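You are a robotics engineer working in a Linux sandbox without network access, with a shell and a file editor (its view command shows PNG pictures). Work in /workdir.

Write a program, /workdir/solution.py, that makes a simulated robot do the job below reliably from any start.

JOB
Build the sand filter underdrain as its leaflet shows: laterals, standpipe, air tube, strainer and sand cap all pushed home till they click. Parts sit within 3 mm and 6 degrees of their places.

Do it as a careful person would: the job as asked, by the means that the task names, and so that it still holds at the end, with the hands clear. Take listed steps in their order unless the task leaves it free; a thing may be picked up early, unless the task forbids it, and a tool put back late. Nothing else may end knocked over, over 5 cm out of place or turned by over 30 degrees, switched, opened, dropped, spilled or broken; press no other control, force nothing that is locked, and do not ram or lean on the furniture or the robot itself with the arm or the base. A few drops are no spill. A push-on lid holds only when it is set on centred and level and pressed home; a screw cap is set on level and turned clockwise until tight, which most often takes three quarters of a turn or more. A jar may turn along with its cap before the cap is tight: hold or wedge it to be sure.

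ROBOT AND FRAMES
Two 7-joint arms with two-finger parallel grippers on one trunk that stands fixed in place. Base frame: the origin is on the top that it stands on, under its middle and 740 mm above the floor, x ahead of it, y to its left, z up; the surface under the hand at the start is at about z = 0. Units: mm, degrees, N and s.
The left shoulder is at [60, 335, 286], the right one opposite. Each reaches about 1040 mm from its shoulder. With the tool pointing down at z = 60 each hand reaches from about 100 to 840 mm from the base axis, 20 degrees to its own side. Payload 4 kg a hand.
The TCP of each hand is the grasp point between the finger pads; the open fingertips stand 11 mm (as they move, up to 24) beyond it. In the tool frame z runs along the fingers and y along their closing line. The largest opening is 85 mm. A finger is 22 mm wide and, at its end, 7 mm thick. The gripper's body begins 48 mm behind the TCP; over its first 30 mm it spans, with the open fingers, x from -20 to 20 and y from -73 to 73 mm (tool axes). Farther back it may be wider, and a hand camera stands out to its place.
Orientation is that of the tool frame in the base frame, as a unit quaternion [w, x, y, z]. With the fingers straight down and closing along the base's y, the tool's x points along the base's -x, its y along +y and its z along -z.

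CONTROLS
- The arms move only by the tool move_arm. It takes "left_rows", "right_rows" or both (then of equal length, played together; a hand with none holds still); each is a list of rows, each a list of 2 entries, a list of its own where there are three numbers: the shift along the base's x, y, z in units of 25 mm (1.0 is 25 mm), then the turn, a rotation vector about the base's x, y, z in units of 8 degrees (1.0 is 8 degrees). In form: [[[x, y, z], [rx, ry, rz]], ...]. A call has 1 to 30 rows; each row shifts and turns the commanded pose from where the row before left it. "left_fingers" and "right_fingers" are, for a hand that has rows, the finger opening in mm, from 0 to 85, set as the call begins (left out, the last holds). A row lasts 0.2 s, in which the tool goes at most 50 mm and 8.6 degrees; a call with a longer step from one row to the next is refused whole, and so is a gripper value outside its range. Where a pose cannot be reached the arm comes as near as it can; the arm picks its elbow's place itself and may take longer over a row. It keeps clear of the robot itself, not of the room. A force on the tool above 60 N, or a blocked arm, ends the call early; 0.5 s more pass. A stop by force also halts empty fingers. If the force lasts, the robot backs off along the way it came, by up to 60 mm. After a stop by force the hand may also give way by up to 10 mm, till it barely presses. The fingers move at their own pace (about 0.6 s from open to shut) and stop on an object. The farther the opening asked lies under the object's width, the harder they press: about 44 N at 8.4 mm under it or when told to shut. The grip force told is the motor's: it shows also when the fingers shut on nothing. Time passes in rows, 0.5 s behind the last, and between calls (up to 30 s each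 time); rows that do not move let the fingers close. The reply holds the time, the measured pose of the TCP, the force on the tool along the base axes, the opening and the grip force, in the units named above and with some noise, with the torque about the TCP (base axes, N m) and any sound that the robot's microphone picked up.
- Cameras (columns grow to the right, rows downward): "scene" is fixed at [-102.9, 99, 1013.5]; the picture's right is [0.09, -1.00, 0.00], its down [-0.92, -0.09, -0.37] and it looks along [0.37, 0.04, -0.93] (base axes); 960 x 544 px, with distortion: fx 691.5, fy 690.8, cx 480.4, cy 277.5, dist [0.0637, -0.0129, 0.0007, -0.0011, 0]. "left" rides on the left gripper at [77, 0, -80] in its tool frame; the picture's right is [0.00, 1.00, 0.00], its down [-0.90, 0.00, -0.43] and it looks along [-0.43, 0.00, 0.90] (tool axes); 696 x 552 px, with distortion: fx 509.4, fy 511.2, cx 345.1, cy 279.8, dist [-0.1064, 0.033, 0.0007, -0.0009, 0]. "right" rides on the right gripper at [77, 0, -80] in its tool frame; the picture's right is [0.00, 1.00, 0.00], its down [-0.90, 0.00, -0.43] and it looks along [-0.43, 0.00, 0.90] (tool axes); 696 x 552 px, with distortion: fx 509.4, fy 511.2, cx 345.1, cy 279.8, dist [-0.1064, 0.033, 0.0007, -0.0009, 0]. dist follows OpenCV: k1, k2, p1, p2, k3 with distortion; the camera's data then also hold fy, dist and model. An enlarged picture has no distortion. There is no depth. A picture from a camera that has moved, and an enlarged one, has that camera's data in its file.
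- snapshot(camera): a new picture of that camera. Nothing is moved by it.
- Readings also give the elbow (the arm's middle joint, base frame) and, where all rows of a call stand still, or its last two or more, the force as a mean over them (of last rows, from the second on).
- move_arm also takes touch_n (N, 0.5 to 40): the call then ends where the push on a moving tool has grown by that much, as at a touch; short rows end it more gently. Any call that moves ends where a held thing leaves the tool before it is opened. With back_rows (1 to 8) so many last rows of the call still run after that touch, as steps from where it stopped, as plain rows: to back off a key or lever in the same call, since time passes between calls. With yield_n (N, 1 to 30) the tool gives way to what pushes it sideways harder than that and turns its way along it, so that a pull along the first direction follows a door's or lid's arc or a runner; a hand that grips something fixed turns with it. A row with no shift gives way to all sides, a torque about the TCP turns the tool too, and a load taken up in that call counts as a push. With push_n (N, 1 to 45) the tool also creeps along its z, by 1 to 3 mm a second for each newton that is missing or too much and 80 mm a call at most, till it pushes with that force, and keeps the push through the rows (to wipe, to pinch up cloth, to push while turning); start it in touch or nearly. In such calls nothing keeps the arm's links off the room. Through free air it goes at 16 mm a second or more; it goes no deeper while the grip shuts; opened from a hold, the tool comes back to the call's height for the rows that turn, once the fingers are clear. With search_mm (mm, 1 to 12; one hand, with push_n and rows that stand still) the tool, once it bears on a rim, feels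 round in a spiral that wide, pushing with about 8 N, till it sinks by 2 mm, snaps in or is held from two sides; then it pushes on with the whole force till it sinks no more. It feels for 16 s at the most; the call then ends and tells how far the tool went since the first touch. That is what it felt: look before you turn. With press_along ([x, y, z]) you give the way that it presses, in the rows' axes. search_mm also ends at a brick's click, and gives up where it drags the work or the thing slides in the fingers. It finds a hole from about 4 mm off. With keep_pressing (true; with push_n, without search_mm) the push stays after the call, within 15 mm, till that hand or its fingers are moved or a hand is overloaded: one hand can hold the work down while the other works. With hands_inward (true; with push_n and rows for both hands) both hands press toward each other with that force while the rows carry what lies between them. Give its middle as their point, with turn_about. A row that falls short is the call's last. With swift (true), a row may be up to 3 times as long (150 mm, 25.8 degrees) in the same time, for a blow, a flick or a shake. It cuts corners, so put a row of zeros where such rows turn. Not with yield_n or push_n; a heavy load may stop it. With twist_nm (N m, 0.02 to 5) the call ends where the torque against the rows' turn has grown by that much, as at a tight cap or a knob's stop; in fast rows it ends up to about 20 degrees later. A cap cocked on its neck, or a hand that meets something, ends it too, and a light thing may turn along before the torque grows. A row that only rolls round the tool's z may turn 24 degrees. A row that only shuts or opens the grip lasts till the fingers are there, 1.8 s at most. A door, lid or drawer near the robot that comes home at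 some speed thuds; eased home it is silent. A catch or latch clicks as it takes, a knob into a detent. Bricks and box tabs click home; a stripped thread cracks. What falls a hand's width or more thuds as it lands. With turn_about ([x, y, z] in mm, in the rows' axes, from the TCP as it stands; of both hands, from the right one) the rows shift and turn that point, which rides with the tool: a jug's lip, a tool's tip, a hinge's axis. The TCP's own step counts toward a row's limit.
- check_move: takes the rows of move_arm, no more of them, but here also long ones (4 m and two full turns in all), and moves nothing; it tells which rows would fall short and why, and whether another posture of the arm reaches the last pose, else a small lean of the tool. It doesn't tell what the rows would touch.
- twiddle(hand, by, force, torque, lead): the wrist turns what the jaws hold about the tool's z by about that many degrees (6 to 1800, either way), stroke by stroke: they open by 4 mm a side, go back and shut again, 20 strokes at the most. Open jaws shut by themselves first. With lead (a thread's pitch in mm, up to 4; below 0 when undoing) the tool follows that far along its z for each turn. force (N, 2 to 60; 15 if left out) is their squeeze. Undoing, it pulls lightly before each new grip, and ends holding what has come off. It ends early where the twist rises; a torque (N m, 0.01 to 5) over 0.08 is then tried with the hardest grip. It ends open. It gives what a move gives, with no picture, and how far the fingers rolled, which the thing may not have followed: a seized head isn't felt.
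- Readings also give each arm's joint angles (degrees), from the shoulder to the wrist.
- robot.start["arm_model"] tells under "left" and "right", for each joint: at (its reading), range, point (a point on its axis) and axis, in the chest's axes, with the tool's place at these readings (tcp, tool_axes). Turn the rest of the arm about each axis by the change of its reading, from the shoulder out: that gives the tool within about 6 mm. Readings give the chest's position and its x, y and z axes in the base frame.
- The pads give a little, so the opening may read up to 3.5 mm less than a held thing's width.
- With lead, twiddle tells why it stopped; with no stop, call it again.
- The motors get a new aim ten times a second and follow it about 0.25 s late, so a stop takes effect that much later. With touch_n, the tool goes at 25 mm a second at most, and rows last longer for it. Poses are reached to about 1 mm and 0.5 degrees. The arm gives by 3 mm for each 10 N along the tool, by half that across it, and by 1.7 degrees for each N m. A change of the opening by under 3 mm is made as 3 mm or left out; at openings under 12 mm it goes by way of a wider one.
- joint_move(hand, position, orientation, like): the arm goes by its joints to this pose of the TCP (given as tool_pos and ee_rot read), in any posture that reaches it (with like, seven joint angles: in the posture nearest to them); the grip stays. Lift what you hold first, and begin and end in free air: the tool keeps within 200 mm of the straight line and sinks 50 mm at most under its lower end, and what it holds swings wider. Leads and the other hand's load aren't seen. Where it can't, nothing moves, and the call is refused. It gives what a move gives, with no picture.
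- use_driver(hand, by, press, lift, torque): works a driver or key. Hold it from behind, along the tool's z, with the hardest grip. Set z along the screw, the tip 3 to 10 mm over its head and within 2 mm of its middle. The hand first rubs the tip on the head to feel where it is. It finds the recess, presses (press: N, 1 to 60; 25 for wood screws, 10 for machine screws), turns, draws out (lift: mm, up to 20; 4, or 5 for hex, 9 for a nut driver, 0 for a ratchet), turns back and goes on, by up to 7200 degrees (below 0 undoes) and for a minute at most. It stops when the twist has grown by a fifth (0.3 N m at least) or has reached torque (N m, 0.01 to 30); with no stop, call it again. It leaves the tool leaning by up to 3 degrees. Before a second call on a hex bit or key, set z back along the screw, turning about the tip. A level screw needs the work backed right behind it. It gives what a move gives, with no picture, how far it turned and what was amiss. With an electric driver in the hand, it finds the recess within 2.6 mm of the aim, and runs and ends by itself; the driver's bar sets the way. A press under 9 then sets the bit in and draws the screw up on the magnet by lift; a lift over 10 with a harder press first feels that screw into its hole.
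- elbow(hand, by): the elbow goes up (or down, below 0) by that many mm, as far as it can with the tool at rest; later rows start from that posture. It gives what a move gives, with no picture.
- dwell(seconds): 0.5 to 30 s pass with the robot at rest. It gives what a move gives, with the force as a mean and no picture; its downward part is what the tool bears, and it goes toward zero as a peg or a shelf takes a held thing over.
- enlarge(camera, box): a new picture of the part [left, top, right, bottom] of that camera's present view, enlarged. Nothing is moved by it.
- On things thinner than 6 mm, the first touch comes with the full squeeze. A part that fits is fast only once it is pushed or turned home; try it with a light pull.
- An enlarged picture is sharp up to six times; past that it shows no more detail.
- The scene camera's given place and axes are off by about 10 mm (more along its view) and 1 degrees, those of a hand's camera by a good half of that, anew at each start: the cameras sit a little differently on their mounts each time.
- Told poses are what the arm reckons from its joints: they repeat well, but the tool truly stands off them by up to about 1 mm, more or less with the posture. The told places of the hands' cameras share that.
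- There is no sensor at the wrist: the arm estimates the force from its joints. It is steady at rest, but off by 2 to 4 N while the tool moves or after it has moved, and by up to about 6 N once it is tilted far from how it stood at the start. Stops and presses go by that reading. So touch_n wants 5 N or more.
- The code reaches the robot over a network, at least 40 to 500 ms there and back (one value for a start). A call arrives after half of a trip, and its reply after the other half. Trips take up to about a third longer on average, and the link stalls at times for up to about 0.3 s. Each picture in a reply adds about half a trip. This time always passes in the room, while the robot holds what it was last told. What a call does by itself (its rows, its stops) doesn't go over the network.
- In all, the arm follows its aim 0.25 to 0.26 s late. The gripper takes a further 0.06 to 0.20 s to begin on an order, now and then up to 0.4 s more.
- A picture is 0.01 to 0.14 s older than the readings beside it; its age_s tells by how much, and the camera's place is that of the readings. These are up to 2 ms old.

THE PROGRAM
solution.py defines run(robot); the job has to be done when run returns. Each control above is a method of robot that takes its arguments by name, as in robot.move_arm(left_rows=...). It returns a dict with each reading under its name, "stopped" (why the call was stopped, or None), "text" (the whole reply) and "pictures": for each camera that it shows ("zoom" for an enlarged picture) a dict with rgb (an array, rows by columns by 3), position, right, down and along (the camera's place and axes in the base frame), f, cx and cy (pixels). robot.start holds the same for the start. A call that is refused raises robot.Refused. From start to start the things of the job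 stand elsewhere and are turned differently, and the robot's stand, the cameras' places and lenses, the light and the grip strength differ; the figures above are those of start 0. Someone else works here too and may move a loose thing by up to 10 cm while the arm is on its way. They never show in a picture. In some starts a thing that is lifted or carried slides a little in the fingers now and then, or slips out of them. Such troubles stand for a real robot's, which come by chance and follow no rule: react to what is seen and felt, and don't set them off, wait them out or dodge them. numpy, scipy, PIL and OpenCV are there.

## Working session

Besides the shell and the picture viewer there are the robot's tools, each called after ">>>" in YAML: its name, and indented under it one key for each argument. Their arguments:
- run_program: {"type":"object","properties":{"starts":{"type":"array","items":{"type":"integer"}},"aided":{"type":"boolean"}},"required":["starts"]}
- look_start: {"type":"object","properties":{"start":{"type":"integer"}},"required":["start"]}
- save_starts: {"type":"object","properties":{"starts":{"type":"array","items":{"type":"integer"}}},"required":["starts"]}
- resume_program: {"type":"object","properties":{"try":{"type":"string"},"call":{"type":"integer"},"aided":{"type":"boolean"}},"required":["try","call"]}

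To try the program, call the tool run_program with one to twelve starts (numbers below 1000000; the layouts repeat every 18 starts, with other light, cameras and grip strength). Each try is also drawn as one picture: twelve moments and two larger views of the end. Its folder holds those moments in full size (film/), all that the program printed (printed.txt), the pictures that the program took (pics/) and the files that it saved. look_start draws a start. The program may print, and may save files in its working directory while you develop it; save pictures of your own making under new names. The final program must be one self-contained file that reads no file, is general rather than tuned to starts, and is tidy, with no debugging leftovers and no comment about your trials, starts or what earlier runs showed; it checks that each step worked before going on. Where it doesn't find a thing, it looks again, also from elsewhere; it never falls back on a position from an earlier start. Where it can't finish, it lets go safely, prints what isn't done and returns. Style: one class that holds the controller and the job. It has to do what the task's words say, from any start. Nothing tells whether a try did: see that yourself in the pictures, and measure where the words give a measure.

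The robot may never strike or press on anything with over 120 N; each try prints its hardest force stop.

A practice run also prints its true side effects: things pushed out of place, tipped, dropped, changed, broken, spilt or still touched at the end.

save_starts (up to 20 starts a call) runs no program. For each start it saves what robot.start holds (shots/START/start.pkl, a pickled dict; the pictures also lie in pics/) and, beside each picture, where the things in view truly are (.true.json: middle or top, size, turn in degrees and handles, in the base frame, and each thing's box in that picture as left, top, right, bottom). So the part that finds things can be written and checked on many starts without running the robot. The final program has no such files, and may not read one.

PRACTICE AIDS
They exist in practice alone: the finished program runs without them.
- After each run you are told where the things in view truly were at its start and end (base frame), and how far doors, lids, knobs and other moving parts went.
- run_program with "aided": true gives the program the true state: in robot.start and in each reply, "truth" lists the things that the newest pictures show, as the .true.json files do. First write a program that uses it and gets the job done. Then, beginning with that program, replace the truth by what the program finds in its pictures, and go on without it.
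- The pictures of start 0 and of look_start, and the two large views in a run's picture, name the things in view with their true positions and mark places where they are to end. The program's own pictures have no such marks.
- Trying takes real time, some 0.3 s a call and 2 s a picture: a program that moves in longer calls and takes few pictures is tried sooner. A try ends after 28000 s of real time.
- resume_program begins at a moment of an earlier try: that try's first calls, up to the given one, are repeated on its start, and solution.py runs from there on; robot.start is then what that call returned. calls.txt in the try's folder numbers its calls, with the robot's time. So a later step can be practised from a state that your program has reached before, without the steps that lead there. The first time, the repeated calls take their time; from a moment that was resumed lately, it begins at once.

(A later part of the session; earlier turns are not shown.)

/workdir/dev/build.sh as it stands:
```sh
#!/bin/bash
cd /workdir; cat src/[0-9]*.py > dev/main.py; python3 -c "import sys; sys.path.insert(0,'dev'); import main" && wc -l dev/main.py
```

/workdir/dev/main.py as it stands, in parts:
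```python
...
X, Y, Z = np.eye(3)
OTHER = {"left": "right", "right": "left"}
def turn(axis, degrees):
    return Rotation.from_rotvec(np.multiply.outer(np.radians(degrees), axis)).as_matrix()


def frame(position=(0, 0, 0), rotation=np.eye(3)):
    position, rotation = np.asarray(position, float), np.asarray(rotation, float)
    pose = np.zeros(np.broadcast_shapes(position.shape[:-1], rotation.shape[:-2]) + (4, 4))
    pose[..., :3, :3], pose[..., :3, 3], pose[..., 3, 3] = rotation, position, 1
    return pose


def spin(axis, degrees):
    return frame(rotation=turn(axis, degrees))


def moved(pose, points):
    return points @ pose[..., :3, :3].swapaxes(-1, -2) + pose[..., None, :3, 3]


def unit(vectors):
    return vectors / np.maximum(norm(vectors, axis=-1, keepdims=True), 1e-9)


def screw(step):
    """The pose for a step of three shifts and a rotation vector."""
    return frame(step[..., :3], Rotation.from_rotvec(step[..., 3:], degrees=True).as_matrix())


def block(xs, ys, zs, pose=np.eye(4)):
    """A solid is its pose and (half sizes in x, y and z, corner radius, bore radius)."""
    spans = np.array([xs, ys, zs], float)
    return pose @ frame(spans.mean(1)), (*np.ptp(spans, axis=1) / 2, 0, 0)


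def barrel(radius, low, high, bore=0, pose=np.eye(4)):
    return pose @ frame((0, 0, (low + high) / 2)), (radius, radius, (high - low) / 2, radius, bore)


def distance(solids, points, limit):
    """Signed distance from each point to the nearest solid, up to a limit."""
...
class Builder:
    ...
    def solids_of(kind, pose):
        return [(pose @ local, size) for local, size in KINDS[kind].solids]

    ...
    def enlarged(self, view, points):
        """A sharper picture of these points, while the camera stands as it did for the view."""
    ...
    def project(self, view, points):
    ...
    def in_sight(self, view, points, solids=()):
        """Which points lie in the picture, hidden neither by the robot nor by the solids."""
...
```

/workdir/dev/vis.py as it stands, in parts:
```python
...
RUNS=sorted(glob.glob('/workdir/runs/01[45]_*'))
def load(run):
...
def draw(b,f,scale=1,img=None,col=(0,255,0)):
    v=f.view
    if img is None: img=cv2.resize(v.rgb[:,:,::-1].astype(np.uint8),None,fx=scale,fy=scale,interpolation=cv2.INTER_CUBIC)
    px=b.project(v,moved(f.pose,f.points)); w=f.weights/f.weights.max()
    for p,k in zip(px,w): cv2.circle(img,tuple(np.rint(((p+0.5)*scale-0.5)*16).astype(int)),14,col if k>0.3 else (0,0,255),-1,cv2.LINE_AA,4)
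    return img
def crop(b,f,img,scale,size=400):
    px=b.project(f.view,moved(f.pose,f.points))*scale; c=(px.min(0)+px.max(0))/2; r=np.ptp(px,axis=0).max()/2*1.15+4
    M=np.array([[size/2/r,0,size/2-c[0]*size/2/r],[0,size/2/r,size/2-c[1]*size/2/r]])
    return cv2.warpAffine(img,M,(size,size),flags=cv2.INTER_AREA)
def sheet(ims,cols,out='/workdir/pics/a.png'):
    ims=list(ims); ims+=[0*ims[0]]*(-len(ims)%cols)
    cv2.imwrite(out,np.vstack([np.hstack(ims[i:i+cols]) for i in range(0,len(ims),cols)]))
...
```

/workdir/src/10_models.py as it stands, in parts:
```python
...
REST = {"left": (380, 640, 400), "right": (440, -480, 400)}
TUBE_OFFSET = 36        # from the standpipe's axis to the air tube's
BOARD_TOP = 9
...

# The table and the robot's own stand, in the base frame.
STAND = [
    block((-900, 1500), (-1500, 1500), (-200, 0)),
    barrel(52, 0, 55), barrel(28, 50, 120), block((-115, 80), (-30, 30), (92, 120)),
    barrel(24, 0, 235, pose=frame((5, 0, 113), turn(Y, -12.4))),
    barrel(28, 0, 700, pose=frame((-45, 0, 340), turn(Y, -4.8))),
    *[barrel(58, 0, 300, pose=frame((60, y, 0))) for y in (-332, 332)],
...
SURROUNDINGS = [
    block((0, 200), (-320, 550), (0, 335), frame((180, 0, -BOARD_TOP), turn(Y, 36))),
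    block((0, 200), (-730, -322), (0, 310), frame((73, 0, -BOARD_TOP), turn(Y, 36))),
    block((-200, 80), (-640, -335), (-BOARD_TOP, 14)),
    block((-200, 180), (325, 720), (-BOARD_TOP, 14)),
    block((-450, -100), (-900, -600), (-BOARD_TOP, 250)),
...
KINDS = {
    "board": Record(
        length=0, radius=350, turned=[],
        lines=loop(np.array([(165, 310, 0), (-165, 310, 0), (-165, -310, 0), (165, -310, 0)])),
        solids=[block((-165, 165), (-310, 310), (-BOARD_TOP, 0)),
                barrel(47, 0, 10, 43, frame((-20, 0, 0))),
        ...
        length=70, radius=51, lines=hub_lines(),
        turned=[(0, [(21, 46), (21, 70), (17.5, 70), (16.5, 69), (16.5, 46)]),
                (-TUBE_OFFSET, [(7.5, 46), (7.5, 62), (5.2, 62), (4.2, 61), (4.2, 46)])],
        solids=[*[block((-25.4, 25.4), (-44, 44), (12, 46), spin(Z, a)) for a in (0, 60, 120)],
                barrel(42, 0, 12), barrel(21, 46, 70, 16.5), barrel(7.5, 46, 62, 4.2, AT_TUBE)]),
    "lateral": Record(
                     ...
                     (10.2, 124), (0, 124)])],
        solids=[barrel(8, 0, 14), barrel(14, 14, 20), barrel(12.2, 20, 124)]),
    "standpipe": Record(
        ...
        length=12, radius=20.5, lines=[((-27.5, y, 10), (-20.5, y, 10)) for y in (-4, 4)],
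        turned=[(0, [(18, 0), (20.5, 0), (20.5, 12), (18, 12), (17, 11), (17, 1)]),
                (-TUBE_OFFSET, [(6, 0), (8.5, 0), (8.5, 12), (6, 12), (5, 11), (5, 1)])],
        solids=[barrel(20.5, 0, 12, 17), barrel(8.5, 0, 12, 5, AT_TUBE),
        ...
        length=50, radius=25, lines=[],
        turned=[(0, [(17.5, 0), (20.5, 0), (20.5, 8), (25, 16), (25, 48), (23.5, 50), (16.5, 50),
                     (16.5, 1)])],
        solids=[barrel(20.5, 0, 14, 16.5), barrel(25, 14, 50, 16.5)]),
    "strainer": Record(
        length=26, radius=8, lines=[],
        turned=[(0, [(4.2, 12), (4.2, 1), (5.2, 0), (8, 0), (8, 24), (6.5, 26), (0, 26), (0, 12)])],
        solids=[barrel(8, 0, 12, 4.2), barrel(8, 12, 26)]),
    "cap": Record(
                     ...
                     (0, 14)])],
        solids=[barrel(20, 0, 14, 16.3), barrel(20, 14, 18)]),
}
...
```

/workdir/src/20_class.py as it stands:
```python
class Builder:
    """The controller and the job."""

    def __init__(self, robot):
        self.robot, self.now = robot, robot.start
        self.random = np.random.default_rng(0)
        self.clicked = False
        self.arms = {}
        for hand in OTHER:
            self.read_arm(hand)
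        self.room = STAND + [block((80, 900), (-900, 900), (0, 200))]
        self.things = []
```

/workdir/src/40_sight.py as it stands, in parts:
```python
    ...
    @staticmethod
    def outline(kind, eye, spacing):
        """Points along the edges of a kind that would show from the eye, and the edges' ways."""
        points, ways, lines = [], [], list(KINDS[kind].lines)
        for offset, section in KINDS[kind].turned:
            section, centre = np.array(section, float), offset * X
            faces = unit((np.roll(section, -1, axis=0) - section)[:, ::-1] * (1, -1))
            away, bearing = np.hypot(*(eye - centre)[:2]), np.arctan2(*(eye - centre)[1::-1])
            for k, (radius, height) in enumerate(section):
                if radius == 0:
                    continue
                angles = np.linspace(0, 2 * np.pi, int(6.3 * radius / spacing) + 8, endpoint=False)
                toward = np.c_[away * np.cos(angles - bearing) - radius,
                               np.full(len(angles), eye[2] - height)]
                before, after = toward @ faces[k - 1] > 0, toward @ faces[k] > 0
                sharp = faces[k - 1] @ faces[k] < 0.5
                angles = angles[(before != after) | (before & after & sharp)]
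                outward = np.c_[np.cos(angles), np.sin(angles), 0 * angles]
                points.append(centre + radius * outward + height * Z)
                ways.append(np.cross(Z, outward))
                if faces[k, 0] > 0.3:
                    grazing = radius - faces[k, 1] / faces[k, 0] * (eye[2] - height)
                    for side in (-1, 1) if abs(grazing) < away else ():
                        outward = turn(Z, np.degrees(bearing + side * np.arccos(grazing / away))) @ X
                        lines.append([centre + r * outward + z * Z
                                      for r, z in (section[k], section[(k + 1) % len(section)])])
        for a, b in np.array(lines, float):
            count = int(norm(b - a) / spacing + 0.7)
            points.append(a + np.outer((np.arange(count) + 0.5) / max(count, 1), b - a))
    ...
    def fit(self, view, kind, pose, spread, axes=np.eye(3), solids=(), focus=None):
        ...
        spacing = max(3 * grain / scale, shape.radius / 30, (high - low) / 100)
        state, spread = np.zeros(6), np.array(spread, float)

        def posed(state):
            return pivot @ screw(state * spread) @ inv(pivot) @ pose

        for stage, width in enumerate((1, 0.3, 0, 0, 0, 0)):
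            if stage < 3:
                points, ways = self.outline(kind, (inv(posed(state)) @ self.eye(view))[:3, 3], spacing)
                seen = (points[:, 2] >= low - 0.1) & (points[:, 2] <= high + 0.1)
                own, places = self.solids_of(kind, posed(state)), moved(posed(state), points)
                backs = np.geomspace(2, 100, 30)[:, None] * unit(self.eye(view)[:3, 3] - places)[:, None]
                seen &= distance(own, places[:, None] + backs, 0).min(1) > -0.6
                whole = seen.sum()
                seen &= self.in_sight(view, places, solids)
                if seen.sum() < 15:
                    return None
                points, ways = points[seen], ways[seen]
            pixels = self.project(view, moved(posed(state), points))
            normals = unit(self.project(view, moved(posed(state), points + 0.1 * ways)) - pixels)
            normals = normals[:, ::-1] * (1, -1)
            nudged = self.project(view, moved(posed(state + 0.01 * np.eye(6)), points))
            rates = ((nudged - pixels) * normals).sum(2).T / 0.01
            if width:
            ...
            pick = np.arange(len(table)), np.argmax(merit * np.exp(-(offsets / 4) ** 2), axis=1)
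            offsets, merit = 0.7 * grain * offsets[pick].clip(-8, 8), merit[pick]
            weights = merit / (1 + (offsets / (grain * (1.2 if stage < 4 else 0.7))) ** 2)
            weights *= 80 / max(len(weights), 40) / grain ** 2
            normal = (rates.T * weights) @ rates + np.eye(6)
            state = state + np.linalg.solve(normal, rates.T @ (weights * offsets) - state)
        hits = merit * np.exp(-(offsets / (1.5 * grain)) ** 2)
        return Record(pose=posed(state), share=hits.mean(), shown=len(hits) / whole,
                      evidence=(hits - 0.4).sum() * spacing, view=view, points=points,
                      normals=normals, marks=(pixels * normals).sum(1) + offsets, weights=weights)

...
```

```bash
cd /workdir/src
cat > 45_find.py <<'E'
    # ------------------------------------------------------------------ finding things

    def chart(self, view):
        """The table from above as colours against the board's wood, and where it can be seen."""
        points = CHART.reshape(-1, 3)
        clear = self.in_sight(view, points) & (distance(self.room, points, 5) > 3)
        pixels = self.project(view, CHART).astype(np.float32)
        colours = np.log(8 + cv2.remap(cv2.GaussianBlur(view.rgb, None, 0.8), pixels, None,
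                                       cv2.INTER_LINEAR))
        clear = clear.reshape(CHART.shape[:2])
        board = self.board.pose if self.board.pose is not None else frame(MIDDLE)
        wood = clear & (np.abs(moved(inv(board), CHART)[..., :2]) < (130, 220)).all(2)
        if wood.sum() > 3000:
            self.arms[view.hand].wood = np.median(colours[wood], axis=0)
        red, green, blue = np.moveaxis(colours - self.arms[view.hand].wood, -1, 0)
        return Record(view=view, clear=clear, tints=np.dstack([red - green, blue - green, green]))

    def floor(self, point):
        """The height of the board or the table at a point."""
        if self.board.pose is None:
            return 0
        return BOARD_TOP * (np.abs(moved(inv(self.board.pose), point[None])[0, :2]) < (165, 310)).all()

    @staticmethod
    def resting(kind, tilt):
        """The pose of a part that stands (0), lies (90) or is upside down (180) at the origin."""
        shape = KINDS[kind]
        height = shape.radius if tilt == 90 else shape.length / 2
        return frame(height * Z, turn(Y, tilt)) @ frame(-shape.length / 2 * Z)

    def patches(self, chart, kind):
        """Where a kind's colour shows in its shape, best first, each with the poses to try."""
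        shape, eye = KINDS[kind], self.eye(chart.view)[:3, 3]
        low, high = np.array(shape.colour).T
        tinted = ((chart.tints > low) & (chart.tints < high)).all(2).astype(np.float32)
        for thing in self.things:
            if thing.pose is not None and thing.kind != "board" and kind != "board":
                for pose, size in self.solids_of(thing.kind, thing.pose):
                    corners = moved(pose, CORNERS * np.add(size[:3], 1.5)) - eye
                    shadow = eye + corners * (CHART[0, 0, 2] - eye[2]) / corners[:, 2:].clip(None, -1)
                    cells = ((shadow - CHART[0, 0])[:, 1::-1] / CELL).round().astype(np.int32)
                    cv2.fillConvexPoly(tinted, cv2.convexHull(cells), 0)
        tinted[~chart.clear] = 0.25
        half = int(max(np.hypot(shape.length / 2, shape.radius), 45) / CELL) + 8
        cells = np.moveaxis(np.mgrid[-half:half + 1, -half:half + 1, :1], 0, -1)[:, :, 0] * CELL
        maps = []
        for tilt in shape.rests:
            rest = self.resting(kind, tilt)
            height = moved(rest, shape.length / 2 * Z[None])[0, 2]
            shrink = (eye[2] - BOARD_TOP - height) / (eye[2] - CHART[0, 0, 2])
            away = distance(self.solids_of(kind, rest), cells * shrink + (height - 0.5) * Z, 20)
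            solid = distance([(p, (*s[:4], 0)) for p, s in self.solids_of(kind, rest)],
                             cells * shrink + (height - 0.5) * Z, 20)
            inside = (solid if tilt == 90 or kind == "cap" else away) <= 0
            around = (solid > 5) & (solid < 13)
            stencil = (inside / inside.sum() - 0.7 * around / around.sum()).astype(np.float32)
            yaws = shape.yaws if tilt == 90 or kind in ("board", "hub", "brace") else [0]
            scores = np.array([cv2.filter2D(tinted, -1, cv2.warpAffine(
                stencil, cv2.getRotationMatrix2D((half, half), float(yaw), 1), stencil.shape),
                borderType=cv2.BORDER_CONSTANT) for yaw in yaws])
            maps.append((rest, height, scores.max(0), np.take(yaws, scores.argmax(0))))
        best = np.max([scores for _, _, scores, _ in maps], axis=0)
        rows, columns = np.indices(best.shape)
        while best.max() > 0.35:
            peak = np.unravel_index(best.argmax(), best.shape)
            near = np.hypot(rows - peak[0], columns - peak[1]) * CELL < max(25, shape.radius * 1.5)
            poses = []
            for rest, height, scores, yaws in maps:
                cell = np.unravel_index(np.argmax(scores * near), best.shape)
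                height += self.floor(CHART[cell]) + shape.raised
                place = eye + (CHART[cell] - eye) * (eye[2] - height) / (eye[2] - CHART[cell][2])
                place[2] = self.floor(place) + shape.raised
                twins = shape.twins if rest[2, 2] ** 2 < 0.5 or kind == "hub" else [0]
                poses += [frame(place, turn(Z, yaws[cell] + twin)) @ rest for twin in twins]
            best[near] = 0
            yield poses

    def settle(self, view, thing, poses, slack=1.0):
        """The best fit of a thing that rests on the table, near any of the poses."""
        shape, solids = KINDS[thing.kind], self.solids(without=[thing])[len(self.room):]
        spread = np.array([4, 4, 2 + shape.raised / 2, 1.5, 1.5, shape.loose_yaw])
        spread[[0, 1, 5]] *= slack
        fits = [self.fit(view, thing.kind, pose, spread, solids=solids) for pose in poses]
        for pose in poses if shape.radius < 30 and shape.length <= 50 else ():
            edge = np.abs(moved(inv(self.board.pose), pose[None, :3, 3])[0, :2]) - (165, 310)
            if abs(edge.max()) < 45:
                outward = self.board.pose[:3, edge.argmax()] * np.sign((pose - self.board.pose)[edge.argmax(), 3])
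                middle = frame(moved(pose, shape.length / 2 * Z[None])[0])
                for tilt in (10, 25):
                    tipped = middle @ spin(np.cross(Z, outward), tilt) @ inv(middle) @ pose
                    fit = self.fit(view, thing.kind, tipped, spread + (0, 0, 3, 5, 5, 0), solids=solids)
                    if fit:
                        fit.evidence -= 10
                        fits.append(fit)
        return max(filter(None, fits), key=lambda fit: fit.evidence, default=None)

    def search(self, chart, thing):
        """Looks for a lost thing all over a chart."""
        shape = KINDS[thing.kind]
        for _, poses in zip(range(4), self.patches(chart, thing.kind)):
            view = chart.view
            if thing.kind not in ("board", "hub"):
                size = np.array([shape.radius, shape.radius, shape.length / 2]) + 22
                view = self.enlarged(view, moved(poses[0], CORNERS * size + shape.length / 2 * Z))
            fit = self.settle(view, thing, poses, 2 if shape.radius > 30 else 1)
            if fit and fit.share > 0.45 and fit.shown > 0.5:
                thing.pose = fit.pose
                return fit
        return None

E
python3 - <<'E'
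s=open('10_models.py').read()
s=s.replace('''# The table and the robot's own stand''','''MIDDLE = (310, 85, BOARD_TOP)    # about where work lies in front of the robot
CELL = 2
CHART = np.moveaxis(np.mgrid[-60:620:CELL, -420:620:CELL, 25:26], 0, -1)[:, :, 0].astype(float)
CORNERS = np.array([(x, y, z) for x in (-1, 1) for y in (-1, 1) for z in (-1, 1)])
WHITE = [(-0.2, -0.06), (0.09, 0.25), (-0.25, 2)]

# The table and the robot's own stand''')
add={'board':'colour=[(-0.07, 0.12), (-0.16, 0.08), (-0.8, 2)], rests=[0], yaws=range(-30, 31, 3), twins=[0], raised=BOARD_TOP, loose_yaw=1',
'hub':'colour=[(-0.25, -0.07), (0.15, 0.4), (-2, -0.48)], rests=[0], yaws=range(-30, 30, 6), twins=range(0, 360, 60), raised=0, loose_yaw=2',
'lateral':'colour=WHITE, rests=[90], yaws=range(0, 180, 5), twins=[0, 180], raised=4, loose_yaw=2.5',
'standpipe':'colour=[(-0.24, -0.07), (0.19, 0.38), (-0.7, 0.15)], rests=[90], yaws=range(0, 180, 3), twins=[0, 180], raised=4, loose_yaw=1.5',
'air tube':'colour=[(-2, -0.28), (0.42, 2), (-1, 1)], rests=[90], yaws=range(0, 180, 2), twins=[0], raised=9, loose_yaw=1',
'brace':'colour=[(-0.18, 0.2), (-2, -0.28), (-1.5, 1)], rests=[0], yaws=range(0, 360, 10), twins=[0], raised=0, loose_yaw=7',
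'basket':'colour=WHITE, rests=[0, 90, 180], yaws=range(0, 180, 15), twins=range(0, 360, 45), raised=0, loose_yaw=12',
'strainer':'colour=WHITE, rests=[90, 0, 180], yaws=range(0, 180, 15), twins=[0, 180], raised=0, loose_yaw=12',
'cap':'colour=[(0.24, 2), (0.04, 2), (-2, 1)], rests=[0, 180, 90], yaws=range(0, 180, 15), twins=[0, 180], raised=0, loose_yaw=12'}
for k,v in add.items(): s=s.replace(f'"{k}": Record(\n',f'"{k}": Record(\n        {v},\n')
s=s.replace('''turned=[(0, [(21, 46), (21, 70), (17.5, 70), (16.5, 69), (16.5, 46)]),
                (-TUBE_OFFSET, [(7.5, 46), (7.5, 62), (5.2, 62), (4.2, 61), (4.2, 46)])]''','''turned=[(0, [(21, 46), (21, 70), (17.5, 70), (16.5, 69), (16.5, 46)]),
                (-TUBE_OFFSET, [(7.5, 46), (7.5, 64), (5.2, 64), (4.2, 63), (4.2, 46)])]''').replace('barrel(7.5, 46, 62, 4.2','barrel(7.5, 46, 64, 4.2')
open('10_models.py','w').write(s)
s=open('20_class.py').read()
s=s.replace("        self.things = []\n",'''        self.things = [Record(kind=kind, pose=None, grip=None, seat=None) for kind in (
            "board", "hub", *["lateral"] * 6, "standpipe", "air tube", "brace", "basket",
            "strainer", "cap")]
        self.board, self.hub = self.things[:2]
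''')
open('20_class.py','w').write(s)
E
cd ..; dev/build.sh; cd dev; cat > t4.py <<'E'
from vis import *
cal=pickle.load(open('cal.pkl','rb')); ims=[]; FOUND={}
for run in RUNS:
    n,b,log,tr=load(run); t0=time.time(); b.room=list(STAND)
    for h in OTHER: b.arms[h].correction=cal[run][h]
    zs=[e['view'] for e in log if e['tag'].startswith('zoom')]
    def enl(view,pts):
        for z in zs:
            if np.abs(b.project(z,pts.mean(0)[None])-(348,275)).max()<130 and np.ptp(pts,axis=0).max()<150: return z
        return view
    b.enlarged=enl
    ch=b.chart(log[0]['view']); out=[]
    for th in b.things:
        f=b.search(ch,th)
        if th.kind=='board':
            b.room=STAND+[(th.pose@p,z) for p,z in SURROUNDINGS]; ch=b.chart(log[0]['view'])
        if not f: out.append(th.kind+' NONE'); continue
        FOUND.setdefault(run,[]).append((th.kind,f.pose))
        c=moved(f.pose,np.array([[-11.5*(th.kind=='brace'),0,KINDS[th.kind].length/2+5*(th.kind=='board')]]))[0]
        t=min((t for (k,_),t in tr.items() if k==th.kind),key=lambda t:norm(t['centre']-c)); err=c-t['centre']
        tilt=np.degrees(np.arccos(f.pose[2,2]))
        bad=norm(err)>3 or abs(tilt-t['tilt'])>5 or (th.kind=='lateral' and f.pose[1,2]<0.99) or (th.kind=='standpipe' and f.pose[0,2]<0.99) or (th.kind=='hub' and f.pose[0,0]<.99)
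        out.append(f'{th.kind[:4]} {f.share:.2f}'+(f' BAD{err} {tilt:.0f}/{t["tilt"]} {f.pose[:2,2]}' if bad else ''))
        if th.kind in('brace','basket','strainer','cap'): ims.append(crop(b,f,draw(b,f,2),2,230))
    print(n,round(time.time()-t0),' '.join(out))
pickle.dump(FOUND,open('found.pkl','wb'))
sheet(ims,8)
E
python3 t4.py
```

```text
860 dev/main.py
4 5 boar 0.87 hub 0.84 late 0.69 BAD[ 1.71  1.66 -2.81] 90/90 [0.01 1.  ] late 0.72 BAD[ 1.05  2.21 -3.22] 90/90 [0.01 1.  ] late 0.67 BAD[ 2.02  1.48 -2.68] 90/90 [0.01 1.  ] late 0.70 BAD[ 2.2   0.96 -2.33] 90/90 [0.01 1.  ] late 0.77 BAD[ 2.6   0.38 -2.09] 90/90 [0.01 1.  ] late 0.73 BAD[ 0.74  4.14 -2.69] 90/90 [-0. -1.] stan 0.75 air  0.98 BAD[ 0.38 -1.71 -2.97] 90/90 [0.01 1.  ] brac 0.68 bask 0.49 BAD[-0.28 -1.15  2.98] 0/0 [-0. -0.] stra 0.76 cap 0.69 BAD[-1.07 -0.25 -3.12] 158/22 [ 0.37 -0.  ]
6 6 boar 0.81 hub 0.85 late 0.72 BAD[-1.87  1.47 -3.13] 90/90 [-0.  1.] late 0.76 BAD[-0.67  2.11 -2.88] 90/90 [-0.01  1.  ] late 0.70 BAD[-1.29  1.85 -3.37] 90/90 [-0.  1.] late 0.71 BAD[-0.44  2.22 -2.17] 90/90 [-0.01  1.  ] late 0.66 BAD[-0.87  2.21 -3.31] 90/90 [-0.01  1.  ] late 0.74 stan 0.75 air  0.98 BAD[ 3.03 -0.11 -3.82] 91/90 [-0.  1.] brac 0.67 bask 0.67 BAD[1.4  1.22 5.72] 90/90 [-0.97  0.24] stra 0.69 cap 0.62 BAD[-0.52 -0.78 -1.44] 180/0 [-0. -0.]
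10 5 boar 0.87 hub 0.86 late 0.74 late 0.69 BAD[ 0.14  1.31 -3.02] 90/90 [0. 1.] late 0.70 BAD[ 0.56  1.26 -2.74] 90/90 [0. 1.] late 0.72 late 0.71 late 0.78 stan 0.73 air  0.98 BAD[ 1.06 -1.68 -3.14] 90/90 [0. 1.] brac 0.68 bask 0.52 BAD[-0.53 -0.39  3.47] 0/0 [-0.  0.] stra 0.83 cap 0.98
14 6 boar 0.87 hub 0.84 late 0.71 late 0.69 late 0.71 late 0.76 late 0.68 BAD[ 0.22  1.27 -2.74] 90/90 [-0.  1.] late 0.52 BAD[  54.18 -199.05   -6.57] 90/90 [-0.01  1.  ] stan 0.75 BAD[ 1.48 -2.26 -2.04] 89/90 [1.   0.01] air  0.98 BAD[ 1.83 -1.15 -2.65] 91/90 [-0.  1.] brac 0.70 bask 0.69 BAD[ 2.71 -1.94  9.73] 90/90 [-0.99 -0.16] stra 0.83 cap 0.96
36 6 boar 0.84 hub 0.82 late 0.69 BAD[-2.13  0.81 -3.49] 90/90 [-0.01  1.  ] late 0.66 BAD[-2.43  0.25 -2.92] 91/90 [-0.01  1.  ] late 0.62 BAD[-1.57  1.72 -3.73] 90/90 [-0.01  1.  ] late 0.68 BAD[-1.32  1.89 -2.23] 90/90 [-0.01  1.  ] late 0.68 BAD[-1.54  1.84 -2.77] 90/90 [-0.01  1.  ] late 0.70 stan 0.71 BAD[ 3.28 -0.71  1.25] 90/90 [1. 0.] air  0.94 BAD[ 3.98  0.21 -3.25] 91/90 [-0.  1.] brac 0.65 bask 0.64 BAD[ 98.43 446.22  -4.5 ] 105/0 [ 0.47 -0.84] stra 0.83 cap 0.90
37 6 boar 0.80 hub 0.84 late 0.73 late 0.65 late 0.69 BAD[-0.93  1.73 -2.52] 90/90 [-0.  1.] late 0.66 late 0.75 late 0.72 stan 0.71 air  0.96 BAD[ 2.6  -0.63 -4.07] 91/90 [0. 1.] brac 0.67 bask 0.46 stra 0.81 cap 0.60 BAD[-1.1  -0.24 -2.09] 180/0 [-0.  0.]
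38 6 boar 0.78 hub 0.87 late 0.74 BAD[ 0.14  0.91 -3.18] 90/90 [0.01 1.  ] late 0.71 late 0.73 late 0.73 late 0.79 late 0.50 BAD[  57.15 -198.45   -4.73] 89/90 [0.01 1.  ] stan 0.75 air  0.98 BAD[ 0.56 -2.85 -3.31] 91/90 [0.01 1.  ] brace NONE bask 0.48 BAD[-0.22 -0.33  3.65] 0/0 [0. 0.] stra 0.92 cap 0.96
39 6 boar 0.82 hub 0.83 late 0.69 BAD[-0.5   2.23 -2.45] 90/90 [0. 1.] late 0.69 BAD[ 0.03  2.49 -3.58] 90/90 [0.01 1.  ] late 0.65 BAD[ 1.08  1.77 -2.53] 90/90 [0. 1.] late 0.63 BAD[ 0.38  2.48 -3.71] 90/90 [0. 1.] late 0.70 late 0.65 BAD[ 0.86  2.29 -3.41] 90/90 [0. 1.] stan 0.74 air  0.97 BAD[ 0.84 -1.92 -4.31] 90/90 [0.01 1.  ] brac 0.68 bask 0.60 BAD[278.79 352.08  -6.16] 85/0 [-0.16  0.98] stra 0.70 cap 0.65 BAD[-1.51 -0.15 -1.94] 180/0 [ 0. -0.]
41 7 boar 0.78 hub 0.85 late 0.69 BAD[-0.79  0.56 -3.01] 90/90 [-0.  1.] late 0.68 late 0.72 late 0.67 late 0.77 late 0.71 stan 0.75 air  0.98 BAD[ 1.77 -2.14 -3.74] 91/90 [0. 1.] brac 0.70 BAD[-1.32 -2.45 -1.65] 1/0 [-0.02  0.  ] bask 0.48 BAD[ 0.31 -1.44  3.31] 0/0 [0. 0.] stra 0.72 cap 0.96
43 6 boar 0.83 hub 0.82 late 0.59 BAD[-0.8   1.65 -3.44] 90/90 [0. 1.] late 0.59 BAD[-0.06  5.59 -3.59] 89/90 [-0.01 -1.  ] late 0.61 BAD[-0.08  1.35 -2.86] 90/90 [0. 1.] late 0.71 late 0.72 BAD[-1.38  1.69 -3.1 ] 90/90 [0.01 1.  ] lateral NONE stan 0.72 BAD[-1.72 -2.14 -3.34] 89/90 [ 1. -0.] air  0.96 BAD[-0.59 -2.02 -4.06] 90/90 [0.01 1.  ] brac 0.66 BAD[-2.6  -1.33 -1.61] 1/0 [-0.   -0.02] bask 0.51 BAD[-0.97 -0.97  9.95] 2/0 [0.03 0.  ] stra 0.88 cap 0.93
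47 6 boar 0.82 hub 0.84 late 0.73 BAD[-3.31 -0.1  -3.14] 89/90 [-0.01  1.  ] late 0.74 BAD[-2.33  0.69 -2.41] 90/90 [-0.01  1.  ] late 0.69 BAD[-2.76  3.14 -2.38] 89/90 [-0. -1.] late 0.73 BAD[-2.06  1.22 -2.04] 90/90 [-0.01  1.  ] late 0.73 BAD[-1.71  1.76 -2.11] 90/90 [-0.01  1.  ] late 0.77 stan 0.74 air  0.97 BAD[ 3.69 -0.8  -4.63] 91/90 [-0.  1.] brac 0.67 BAD[ 0.95 -3.1  -1.51] 0/0 [0. 0.] bask 0.60 BAD[246.38 363.27  -8.61] 85/0 [-0.18  0.98] stra 0.83 cap 0.60 BAD[-0.65 -2.04 -1.84] 180/0 [-0. -0.]
49 5 boar 0.85 hub 0.81 late 0.64 BAD[ 1.25  1.49 -3.03] 90/90 [0. 1.] late 0.59 BAD[ 1.7   1.7  -3.18] 90/90 [0.01 1.  ] late 0.66 BAD[ 0.76  1.98 -3.19] 90/90 [0. 1.] late 0.61 BAD[ 1.87  0.84 -2.23] 90/90 [0. 1.] late 0.62 BAD[ 2.33  0.75 -2.19] 90/90 [0.01 1.  ] late 0.70 BAD[ 0.51  4.37 -1.9 ] 89/90 [-0. -1.] stan 0.73 BAD[-0.03 -2.06 -2.75] 89/90 [ 1. -0.] air  0.95 BAD[ 1.37 -2.14 -4.14] 90/90 [0.01 1.  ] brac 0.65 bask 0.51 stra 0.80 cap 0.94
52 6 boar 0.88 hub 0.86 late 0.75 BAD[ 0.1   2.89 -2.44] 90/90 [0. 1.] late 0.76 BAD[ 0.98  2.19 -1.86] 90/90 [0. 1.] late 0.73 BAD[ 0.38  2.82 -2.64] 90/90 [0. 1.] late 0.79 late 0.73 BAD[ 0.64  2.51 -2.13] 90/90 [0. 1.] late 0.47 BAD[  54.18 -389.66   -8.78] 90/90 [-0. -1.] stan 0.79 BAD[-0.13 -0.72 -3.69] 89/90 [1. 0.] air  0.98 brac 0.69 bask 0.48 BAD[-0.89 -0.23  3.59] 0/0 [-0.01 -0.  ] stra 0.80 cap 0.96
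53 6 boar 0.88 hub 0.86 late 0.78 late 0.75 late 0.73 late 0.75 late 0.79 late 0.81 stan 0.78 air  0.99 BAD[ 2.44 -1.73 -2.42] 90/90 [0. 1.] brac 0.69 bask 0.51 BAD[0.05 0.3  3.58] 0/0 [-0.   -0.01] stra 0.80 cap 0.68 BAD[ 0.66 -0.9  -2.84] 159/21 [0.36 0.  ]
```

View /workdir/pics/a.png

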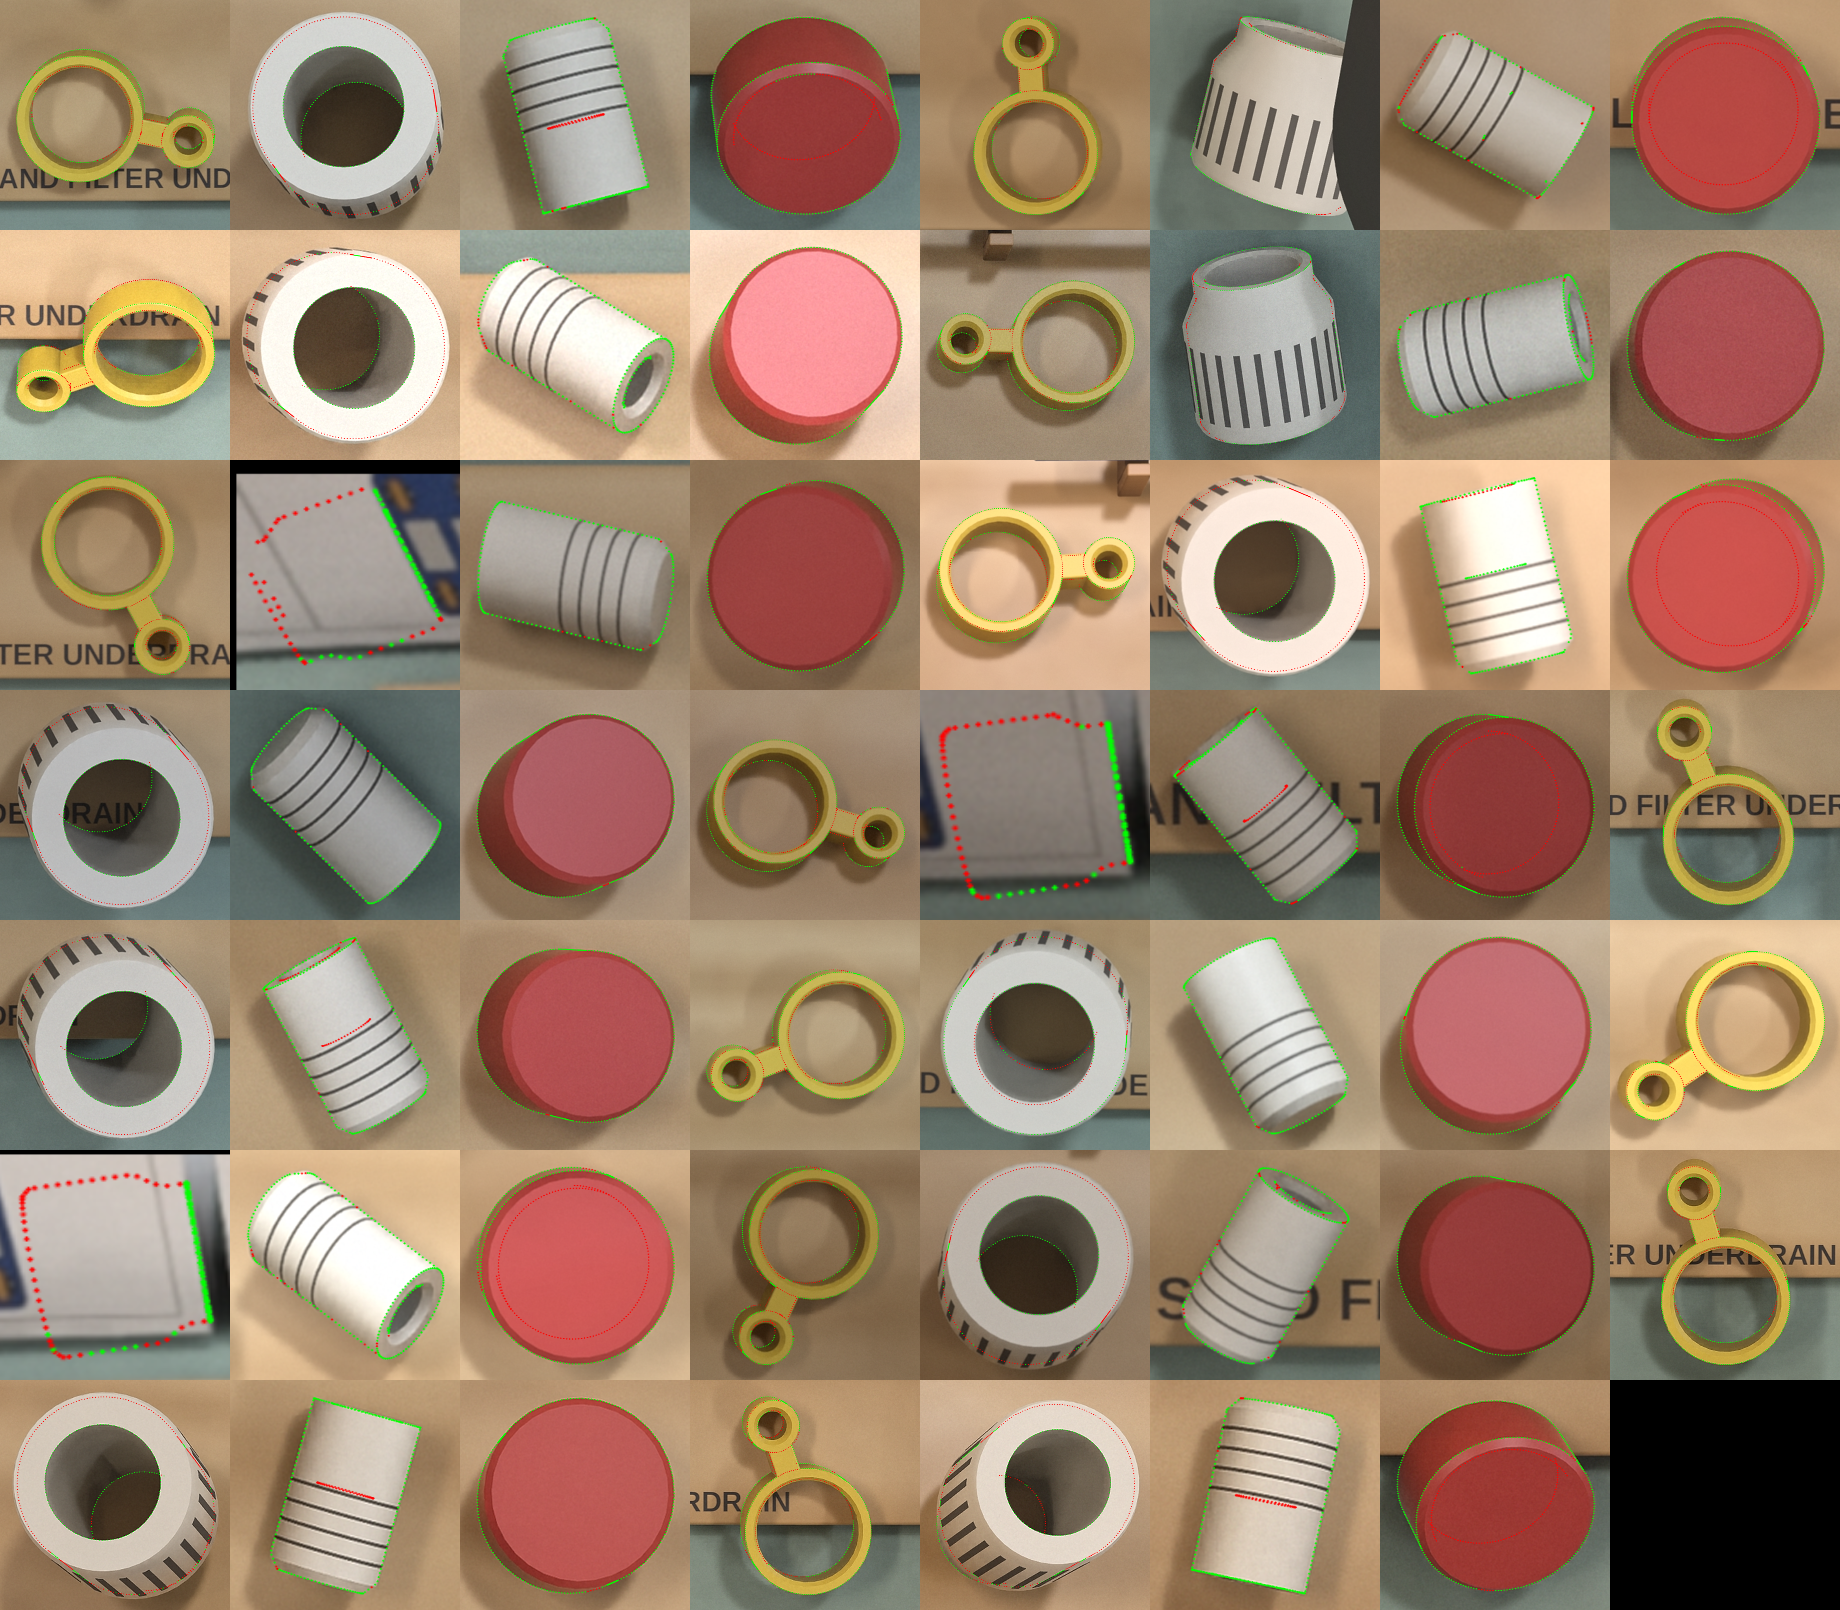

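```bash
cd /workdir/src
python3 - <<'E'
s=open('40_sight.py').read()
s=s.replace('''    def outline(kind, eye, spacing):
        """Points along the edges of a kind that would show from the eye, and the edges' ways."""''','''    def outline(kind, eye, spacing, fine):
        """Points along the edges that show from the eye, and the edges' directions.

        Creases count only between faces that look wider than fine.
        """''')
s=s.replace('''            faces = unit((np.roll(section, -1, axis=0) - section)[:, ::-1] * (1, -1))
''','''            faces = (np.roll(section, -1, axis=0) - section)[:, ::-1] * (1, -1)
''')
s=s.replace('''                toward = np.c_[away * np.cos(angles - bearing) - radius,
                               np.full(len(angles), eye[2] - height)]
                before, after = toward @ faces[k - 1] > 0, toward @ faces[k] > 0
                sharp = faces[k - 1] @ faces[k] < 0.5
                angles = angles[(before != after) | (before & after & sharp)]
''','''                toward = unit(np.c_[away * np.cos(angles - bearing) - radius,
                                    np.full(len(angles), eye[2] - height)])
                before, after = toward @ faces[k - 1], toward @ faces[k]
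                angles = angles[(before * after < 0) | (np.minimum(before, after) > fine)]
''').replace("if faces[k, 0] > 0.3:","if faces[k, 0] > 2:")
s=s.replace('''                points, ways = self.outline(kind, (inv(posed(state)) @ self.eye(view))[:3, 3], spacing)
                seen = (points[:, 2] >= low - 0.1) & (points[:, 2] <= high + 0.1)
                own, places = self.solids_of(kind, posed(state)), moved(posed(state), points)
                backs = np.geomspace(2, 100, 30)[:, None] * unit(self.eye(view)[:3, 3] - places)[:, None]
                seen &= distance(own, places[:, None] + backs, 0).min(1) > -0.6
                whole = seen.sum()
                seen &= self.in_sight(view, places, solids)
''','''                eye = (inv(posed(state)) @ self.eye(view))[:3, 3]
                points, ways = self.outline(kind, eye, spacing, 2.5 * grain / scale)
                seen = (points[:, 2] >= low - 0.1) & (points[:, 2] <= high + 0.1)
                rays = points[:, None] + np.arange(1.5, 70, 1.3)[:, None] * unit(eye - points)[:, None]
                seen &= distance(shape.solids, rays, 0).min(1) > -0.6
                whole = seen.sum()
                seen &= self.in_sight(view, moved(posed(state), points), solids)
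''')
s=s.replace("(hits - 0.4).sum()","(hits - 0.45).sum()")
open('40_sight.py','w').write(s)
s=open('10_models.py').read()
s=s.replace("block((0, 200), (-320, 550)","block((0, 500), (-320, 550)").replace("block((0, 200), (-730","block((0, 500), (-730")
s=s.replace("barrel(8, 0, 14), barrel(14, 14, 20), barrel(12.2, 20, 124)","barrel(8, 0, 20), barrel(14, 14, 20), barrel(12.2, 14, 124)")
s=s.replace("barrel(20.5, 0, 14, 16.5), barrel(25, 14, 50, 16.5)","barrel(20.5, 0, 50, 17), barrel(25, 14, 50, 17)")
s=s.replace("barrel(8, 0, 12, 4.2), barrel(8, 12, 26)","barrel(8, 0, 26, 4.2), barrel(8, 12, 26)").replace("barrel(20, 0, 14, 16.3)","barrel(20, 0, 18, 16.3)")
s=s.replace("barrel(21, 46, 70, 16.5), barrel(7.5, 46, 64","barrel(21, 40, 70, 16.5), barrel(7.5, 40, 64")
s=s.replace("""[(17.5, 0), (20.5, 0), (20.5, 8), (25, 16), (25, 48), (23.5, 50), (16.5, 50),
                     (16.5, 1)]""","""[(18.5, 0), (20.5, 0), (20.5, 8), (25, 16), (25, 49), (24, 50), (17, 50),
                     (17, 1.5)]""")
s=s.replace("[(18, 0), (20.5, 0), (20.5, 12), (18, 12), (17, 11), (17, 1)]","[(17.7, 0), (20.5, 0), (20.5, 12), (17.7, 12), (16.7, 11), (16.7, 1)]")
s=s.replace("[(6, 0), (8.5, 0), (8.5, 12), (6, 12), (5, 11), (5, 1)]","[(5.7, 0), (8.5, 0), (8.5, 12), (5.7, 12), (4.7, 11), (4.7, 1)]")
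s=s.replace("raised=4, loose_yaw=2.5","raised=5, loose_yaw=2.5").replace("raised=9, loose_yaw=1","raised=12, loose_yaw=1")
open('10_models.py','w').write(s)
E
cd ..; dev/build.sh; cd dev; cat > dims.py <<'E'
from vis import *
def dims(kind,cases,rounds=3,fixz=(0,),show=True,prior=1.0):
    """cases: (builder, view, pose, spread, solids[, focus]); refits the turned sections"""
    sh=KINDS[kind]
    for it in range(rounds):
        keys=[]
        for i,(off,sec) in enumerate(sh.turned):
            keys+=[(i,0,r) for r in sorted({p[0] for p in sec}) if r>0]+[(i,1,z) for z in sorted({p[1] for p in sec}) if z not in fixz]
        N=np.eye(len(keys))/prior**2; g=np.zeros(len(keys)); fits=[]
        for b,v,pose,spread,sol,*foc in cases:
            f=b.fit(v,kind,pose,spread,solids=sol,focus=foc[0] if foc else None)
            if not f or f.share<0.4: continue
            fits.append((b,f)); P=f.points
            def res(P,T=f.pose): return (b.project(v,moved(T,P))*f.normals).sum(1)-f.marks
            r0=res(P); J=np.zeros((len(P),len(keys)))
            for j,(i,ax,val) in enumerate(keys):
                c=sh.turned[i][0]*X; d=(P-c)*(1,1,0); rad=norm(d,axis=1); sec=np.array(sh.turned[i][1],float)
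                circ=np.array([(np.abs(rad-r)<1e-3)&(np.abs(P[:,2]-z)<1e-3) for r,z in sec if (r,z)[ax]==val]).any(0)
                m=(np.abs(rad-val)<1e-3) if ax==0 else circ
                J[:,j]=(res(P+0.01*m[:,None]*(unit(d) if ax==0 else Z))-r0)/0.01
            piv=frame(moved(f.pose,Z[None]*sh.length/2)[0]); sp=np.array(spread,float)
            K=np.array([(res(P,piv@screw(0.01*e*sp)@inv(piv)@f.pose)-r0)/0.01 for e in np.eye(6)]).T
            D=inv(piv)@f.pose@inv(pose)@piv; st=np.r_[D[:3,3],Rotation.from_matrix(D[:3,:3]).as_rotvec(degrees=True)]/sp
            w=f.weights; A=inv((K.T*w)@K+np.eye(6)); B=(J.T*w)@K
            N+=(J.T*w)@J-B@A@B.T; g+=-(J.T*w)@r0+B@A@((K.T*w)@r0+st)
        d=np.linalg.solve(N,g); sd=np.sqrt(np.diag(inv(N))); ch={k:round(k[2]+x,3) for k,x in zip(keys,d)}
        sh.turned=[(off,[(ch.get((i,0,r),r),ch.get((i,1,z),z)) for r,z in sec]) for i,(off,sec) in enumerate(sh.turned)]
    if show: print(kind,len(fits),'share %.2f'%np.mean([f.share for _,f in fits]),' '.join(f"{'rz'[k[1]]}{k[0] or ''}={ch[k]:.2f}"+('?' if s>0.15 else '') for k,s in zip(keys,sd)))
    return fits
if __name__=='__main__':
    cal=pickle.load(open('cal.pkl','rb')); C={}; strip=[]
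    for run in RUNS:
        n,b,log,tr=load(run); b.room=list(STAND)
        for h in OTHER: b.arms[h].correction=cal[run][h]
        H=frame((*tr['hub',0]['centre'][:2],9)); b.board.pose=H@frame(20*X); b.hub.pose=H
        for e in log:
            if e['tag']=='hub': C.setdefault('hub',[]).append((b,e['view'],H,(1.5,1.5,.3,.2,.2,1),()))
            if e['tag']=='over':
                for (k,_),t in tr.items():
                    c=np.array(t['centre'])
                    if k in('lateral','air tube'): C.setdefault(k,[]).append((b,e['view'],frame(c-KINDS[k].length/2*Y,turn(X,-90)),(3,3,.5,.2,.2,1),()))
                    if k=='standpipe': C.setdefault(k,[]).append((b,e['view'],frame(c-120*X,turn(Y,90)),(3,3,.5,.2,.2,1),()))
            if e['tag'][:4] in('zoom','clos'):
                k=e['tag'].split()[1]; t=tr[k,0]; c=np.array(t['centre']); v=e['view']
                if t['tilt'] not in (0,90): continue
                base=frame((*c[:2],b.floor(c))); rest=b.resting(k,t['tilt'])
                ps=[base@spin(Z,y)@frame(11.5*X*(k=='brace'))@rest for y in ([0] if t['tilt']==0 and k!='brace' else t['yaw']+np.arange(0,360,90))]
                fs=[(b.fit(v,k,p,(3,3,.3,.3,.3,4)),p) for p in ps]; f,p=max([x for x in fs if x[0]],key=lambda x:x[0].evidence)
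                if k=='basket' and t['tilt']==90: C.setdefault(k,[]).append((b,v,p,(3,3,.5,2,2,4),()))
                else: C.setdefault(k,[]).append((b,v,p,(3,3,.4,.3,.3,4),b.solids_of('hub',H)))
                if k=='strainer' and e['tag'][0]=='z':
                    eye=(inv(f.pose)@b.eye(v))[:3,3]; z=np.arange(0,26,.05); px=b.project(v,moved(f.pose,8*unit(eye*(1,1,0))+z[:,None]*Z)); g=cv2.remap(v.rgb,px[None].astype(np.float32),None,1)[0,:,1]; strip.append(g/np.median(g))
    g=np.median(strip,0); print('stripes',z[1:][np.diff(g<0.7)!=0])
    for k in C: dims(k,C[k])
E
python3 dims.py
```

```text
862 dev/main.py
stripes [12.25 12.65 15.25 15.65 18.25 18.65 21.25 21.65]
lateral 168 share 0.65 r=5.80? r=7.57 r=10.20? r=12.07 r=13.34 z=4.29 z=16.50 z=23.22 z=119.90? z=124.00?
standpipe 28 share 0.75 r=13.50? r=14.74? r=15.74 r=18.83? z=2.44? z=150.33? z=154.16? z=239.17? z=240.50?
air tube 28 share 0.98 r=2.90? r=3.80 z=2.08? z=230.30? z=231.97?
brace 26 share 0.83 r=16.55 r=17.74 r=20.43 z=1.36 z=10.82 z=11.99 r1=4.61 r1=6.15 r1=8.47 z1=1.73? z1=10.54? z1=11.85
basket 26 share 0.54 r=16.86 r=18.95? r=20.33 r=24.39? r=25.57 z=1.53 z=8.22? z=17.10? z=50.16? z=50.56?
strainer 26 share 0.80 r=4.16 r=5.61 r=6.37? r=8.01 z=1.06 z=12.00? z=24.58 z=26.11?
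hub 84 share 0.79 r=16.36 r=17.88? r=21.43 z=46.95 z=69.29 z=70.32? r1=4.17 r1=5.46 r1=7.95 z1=47.11 z1=61.72 z1=62.74
cap 24 share 0.94 r=16.30? r=17.30? r=18.50? r=19.97 z=1.00? z=14.00? z=16.59 z=18.21?
```

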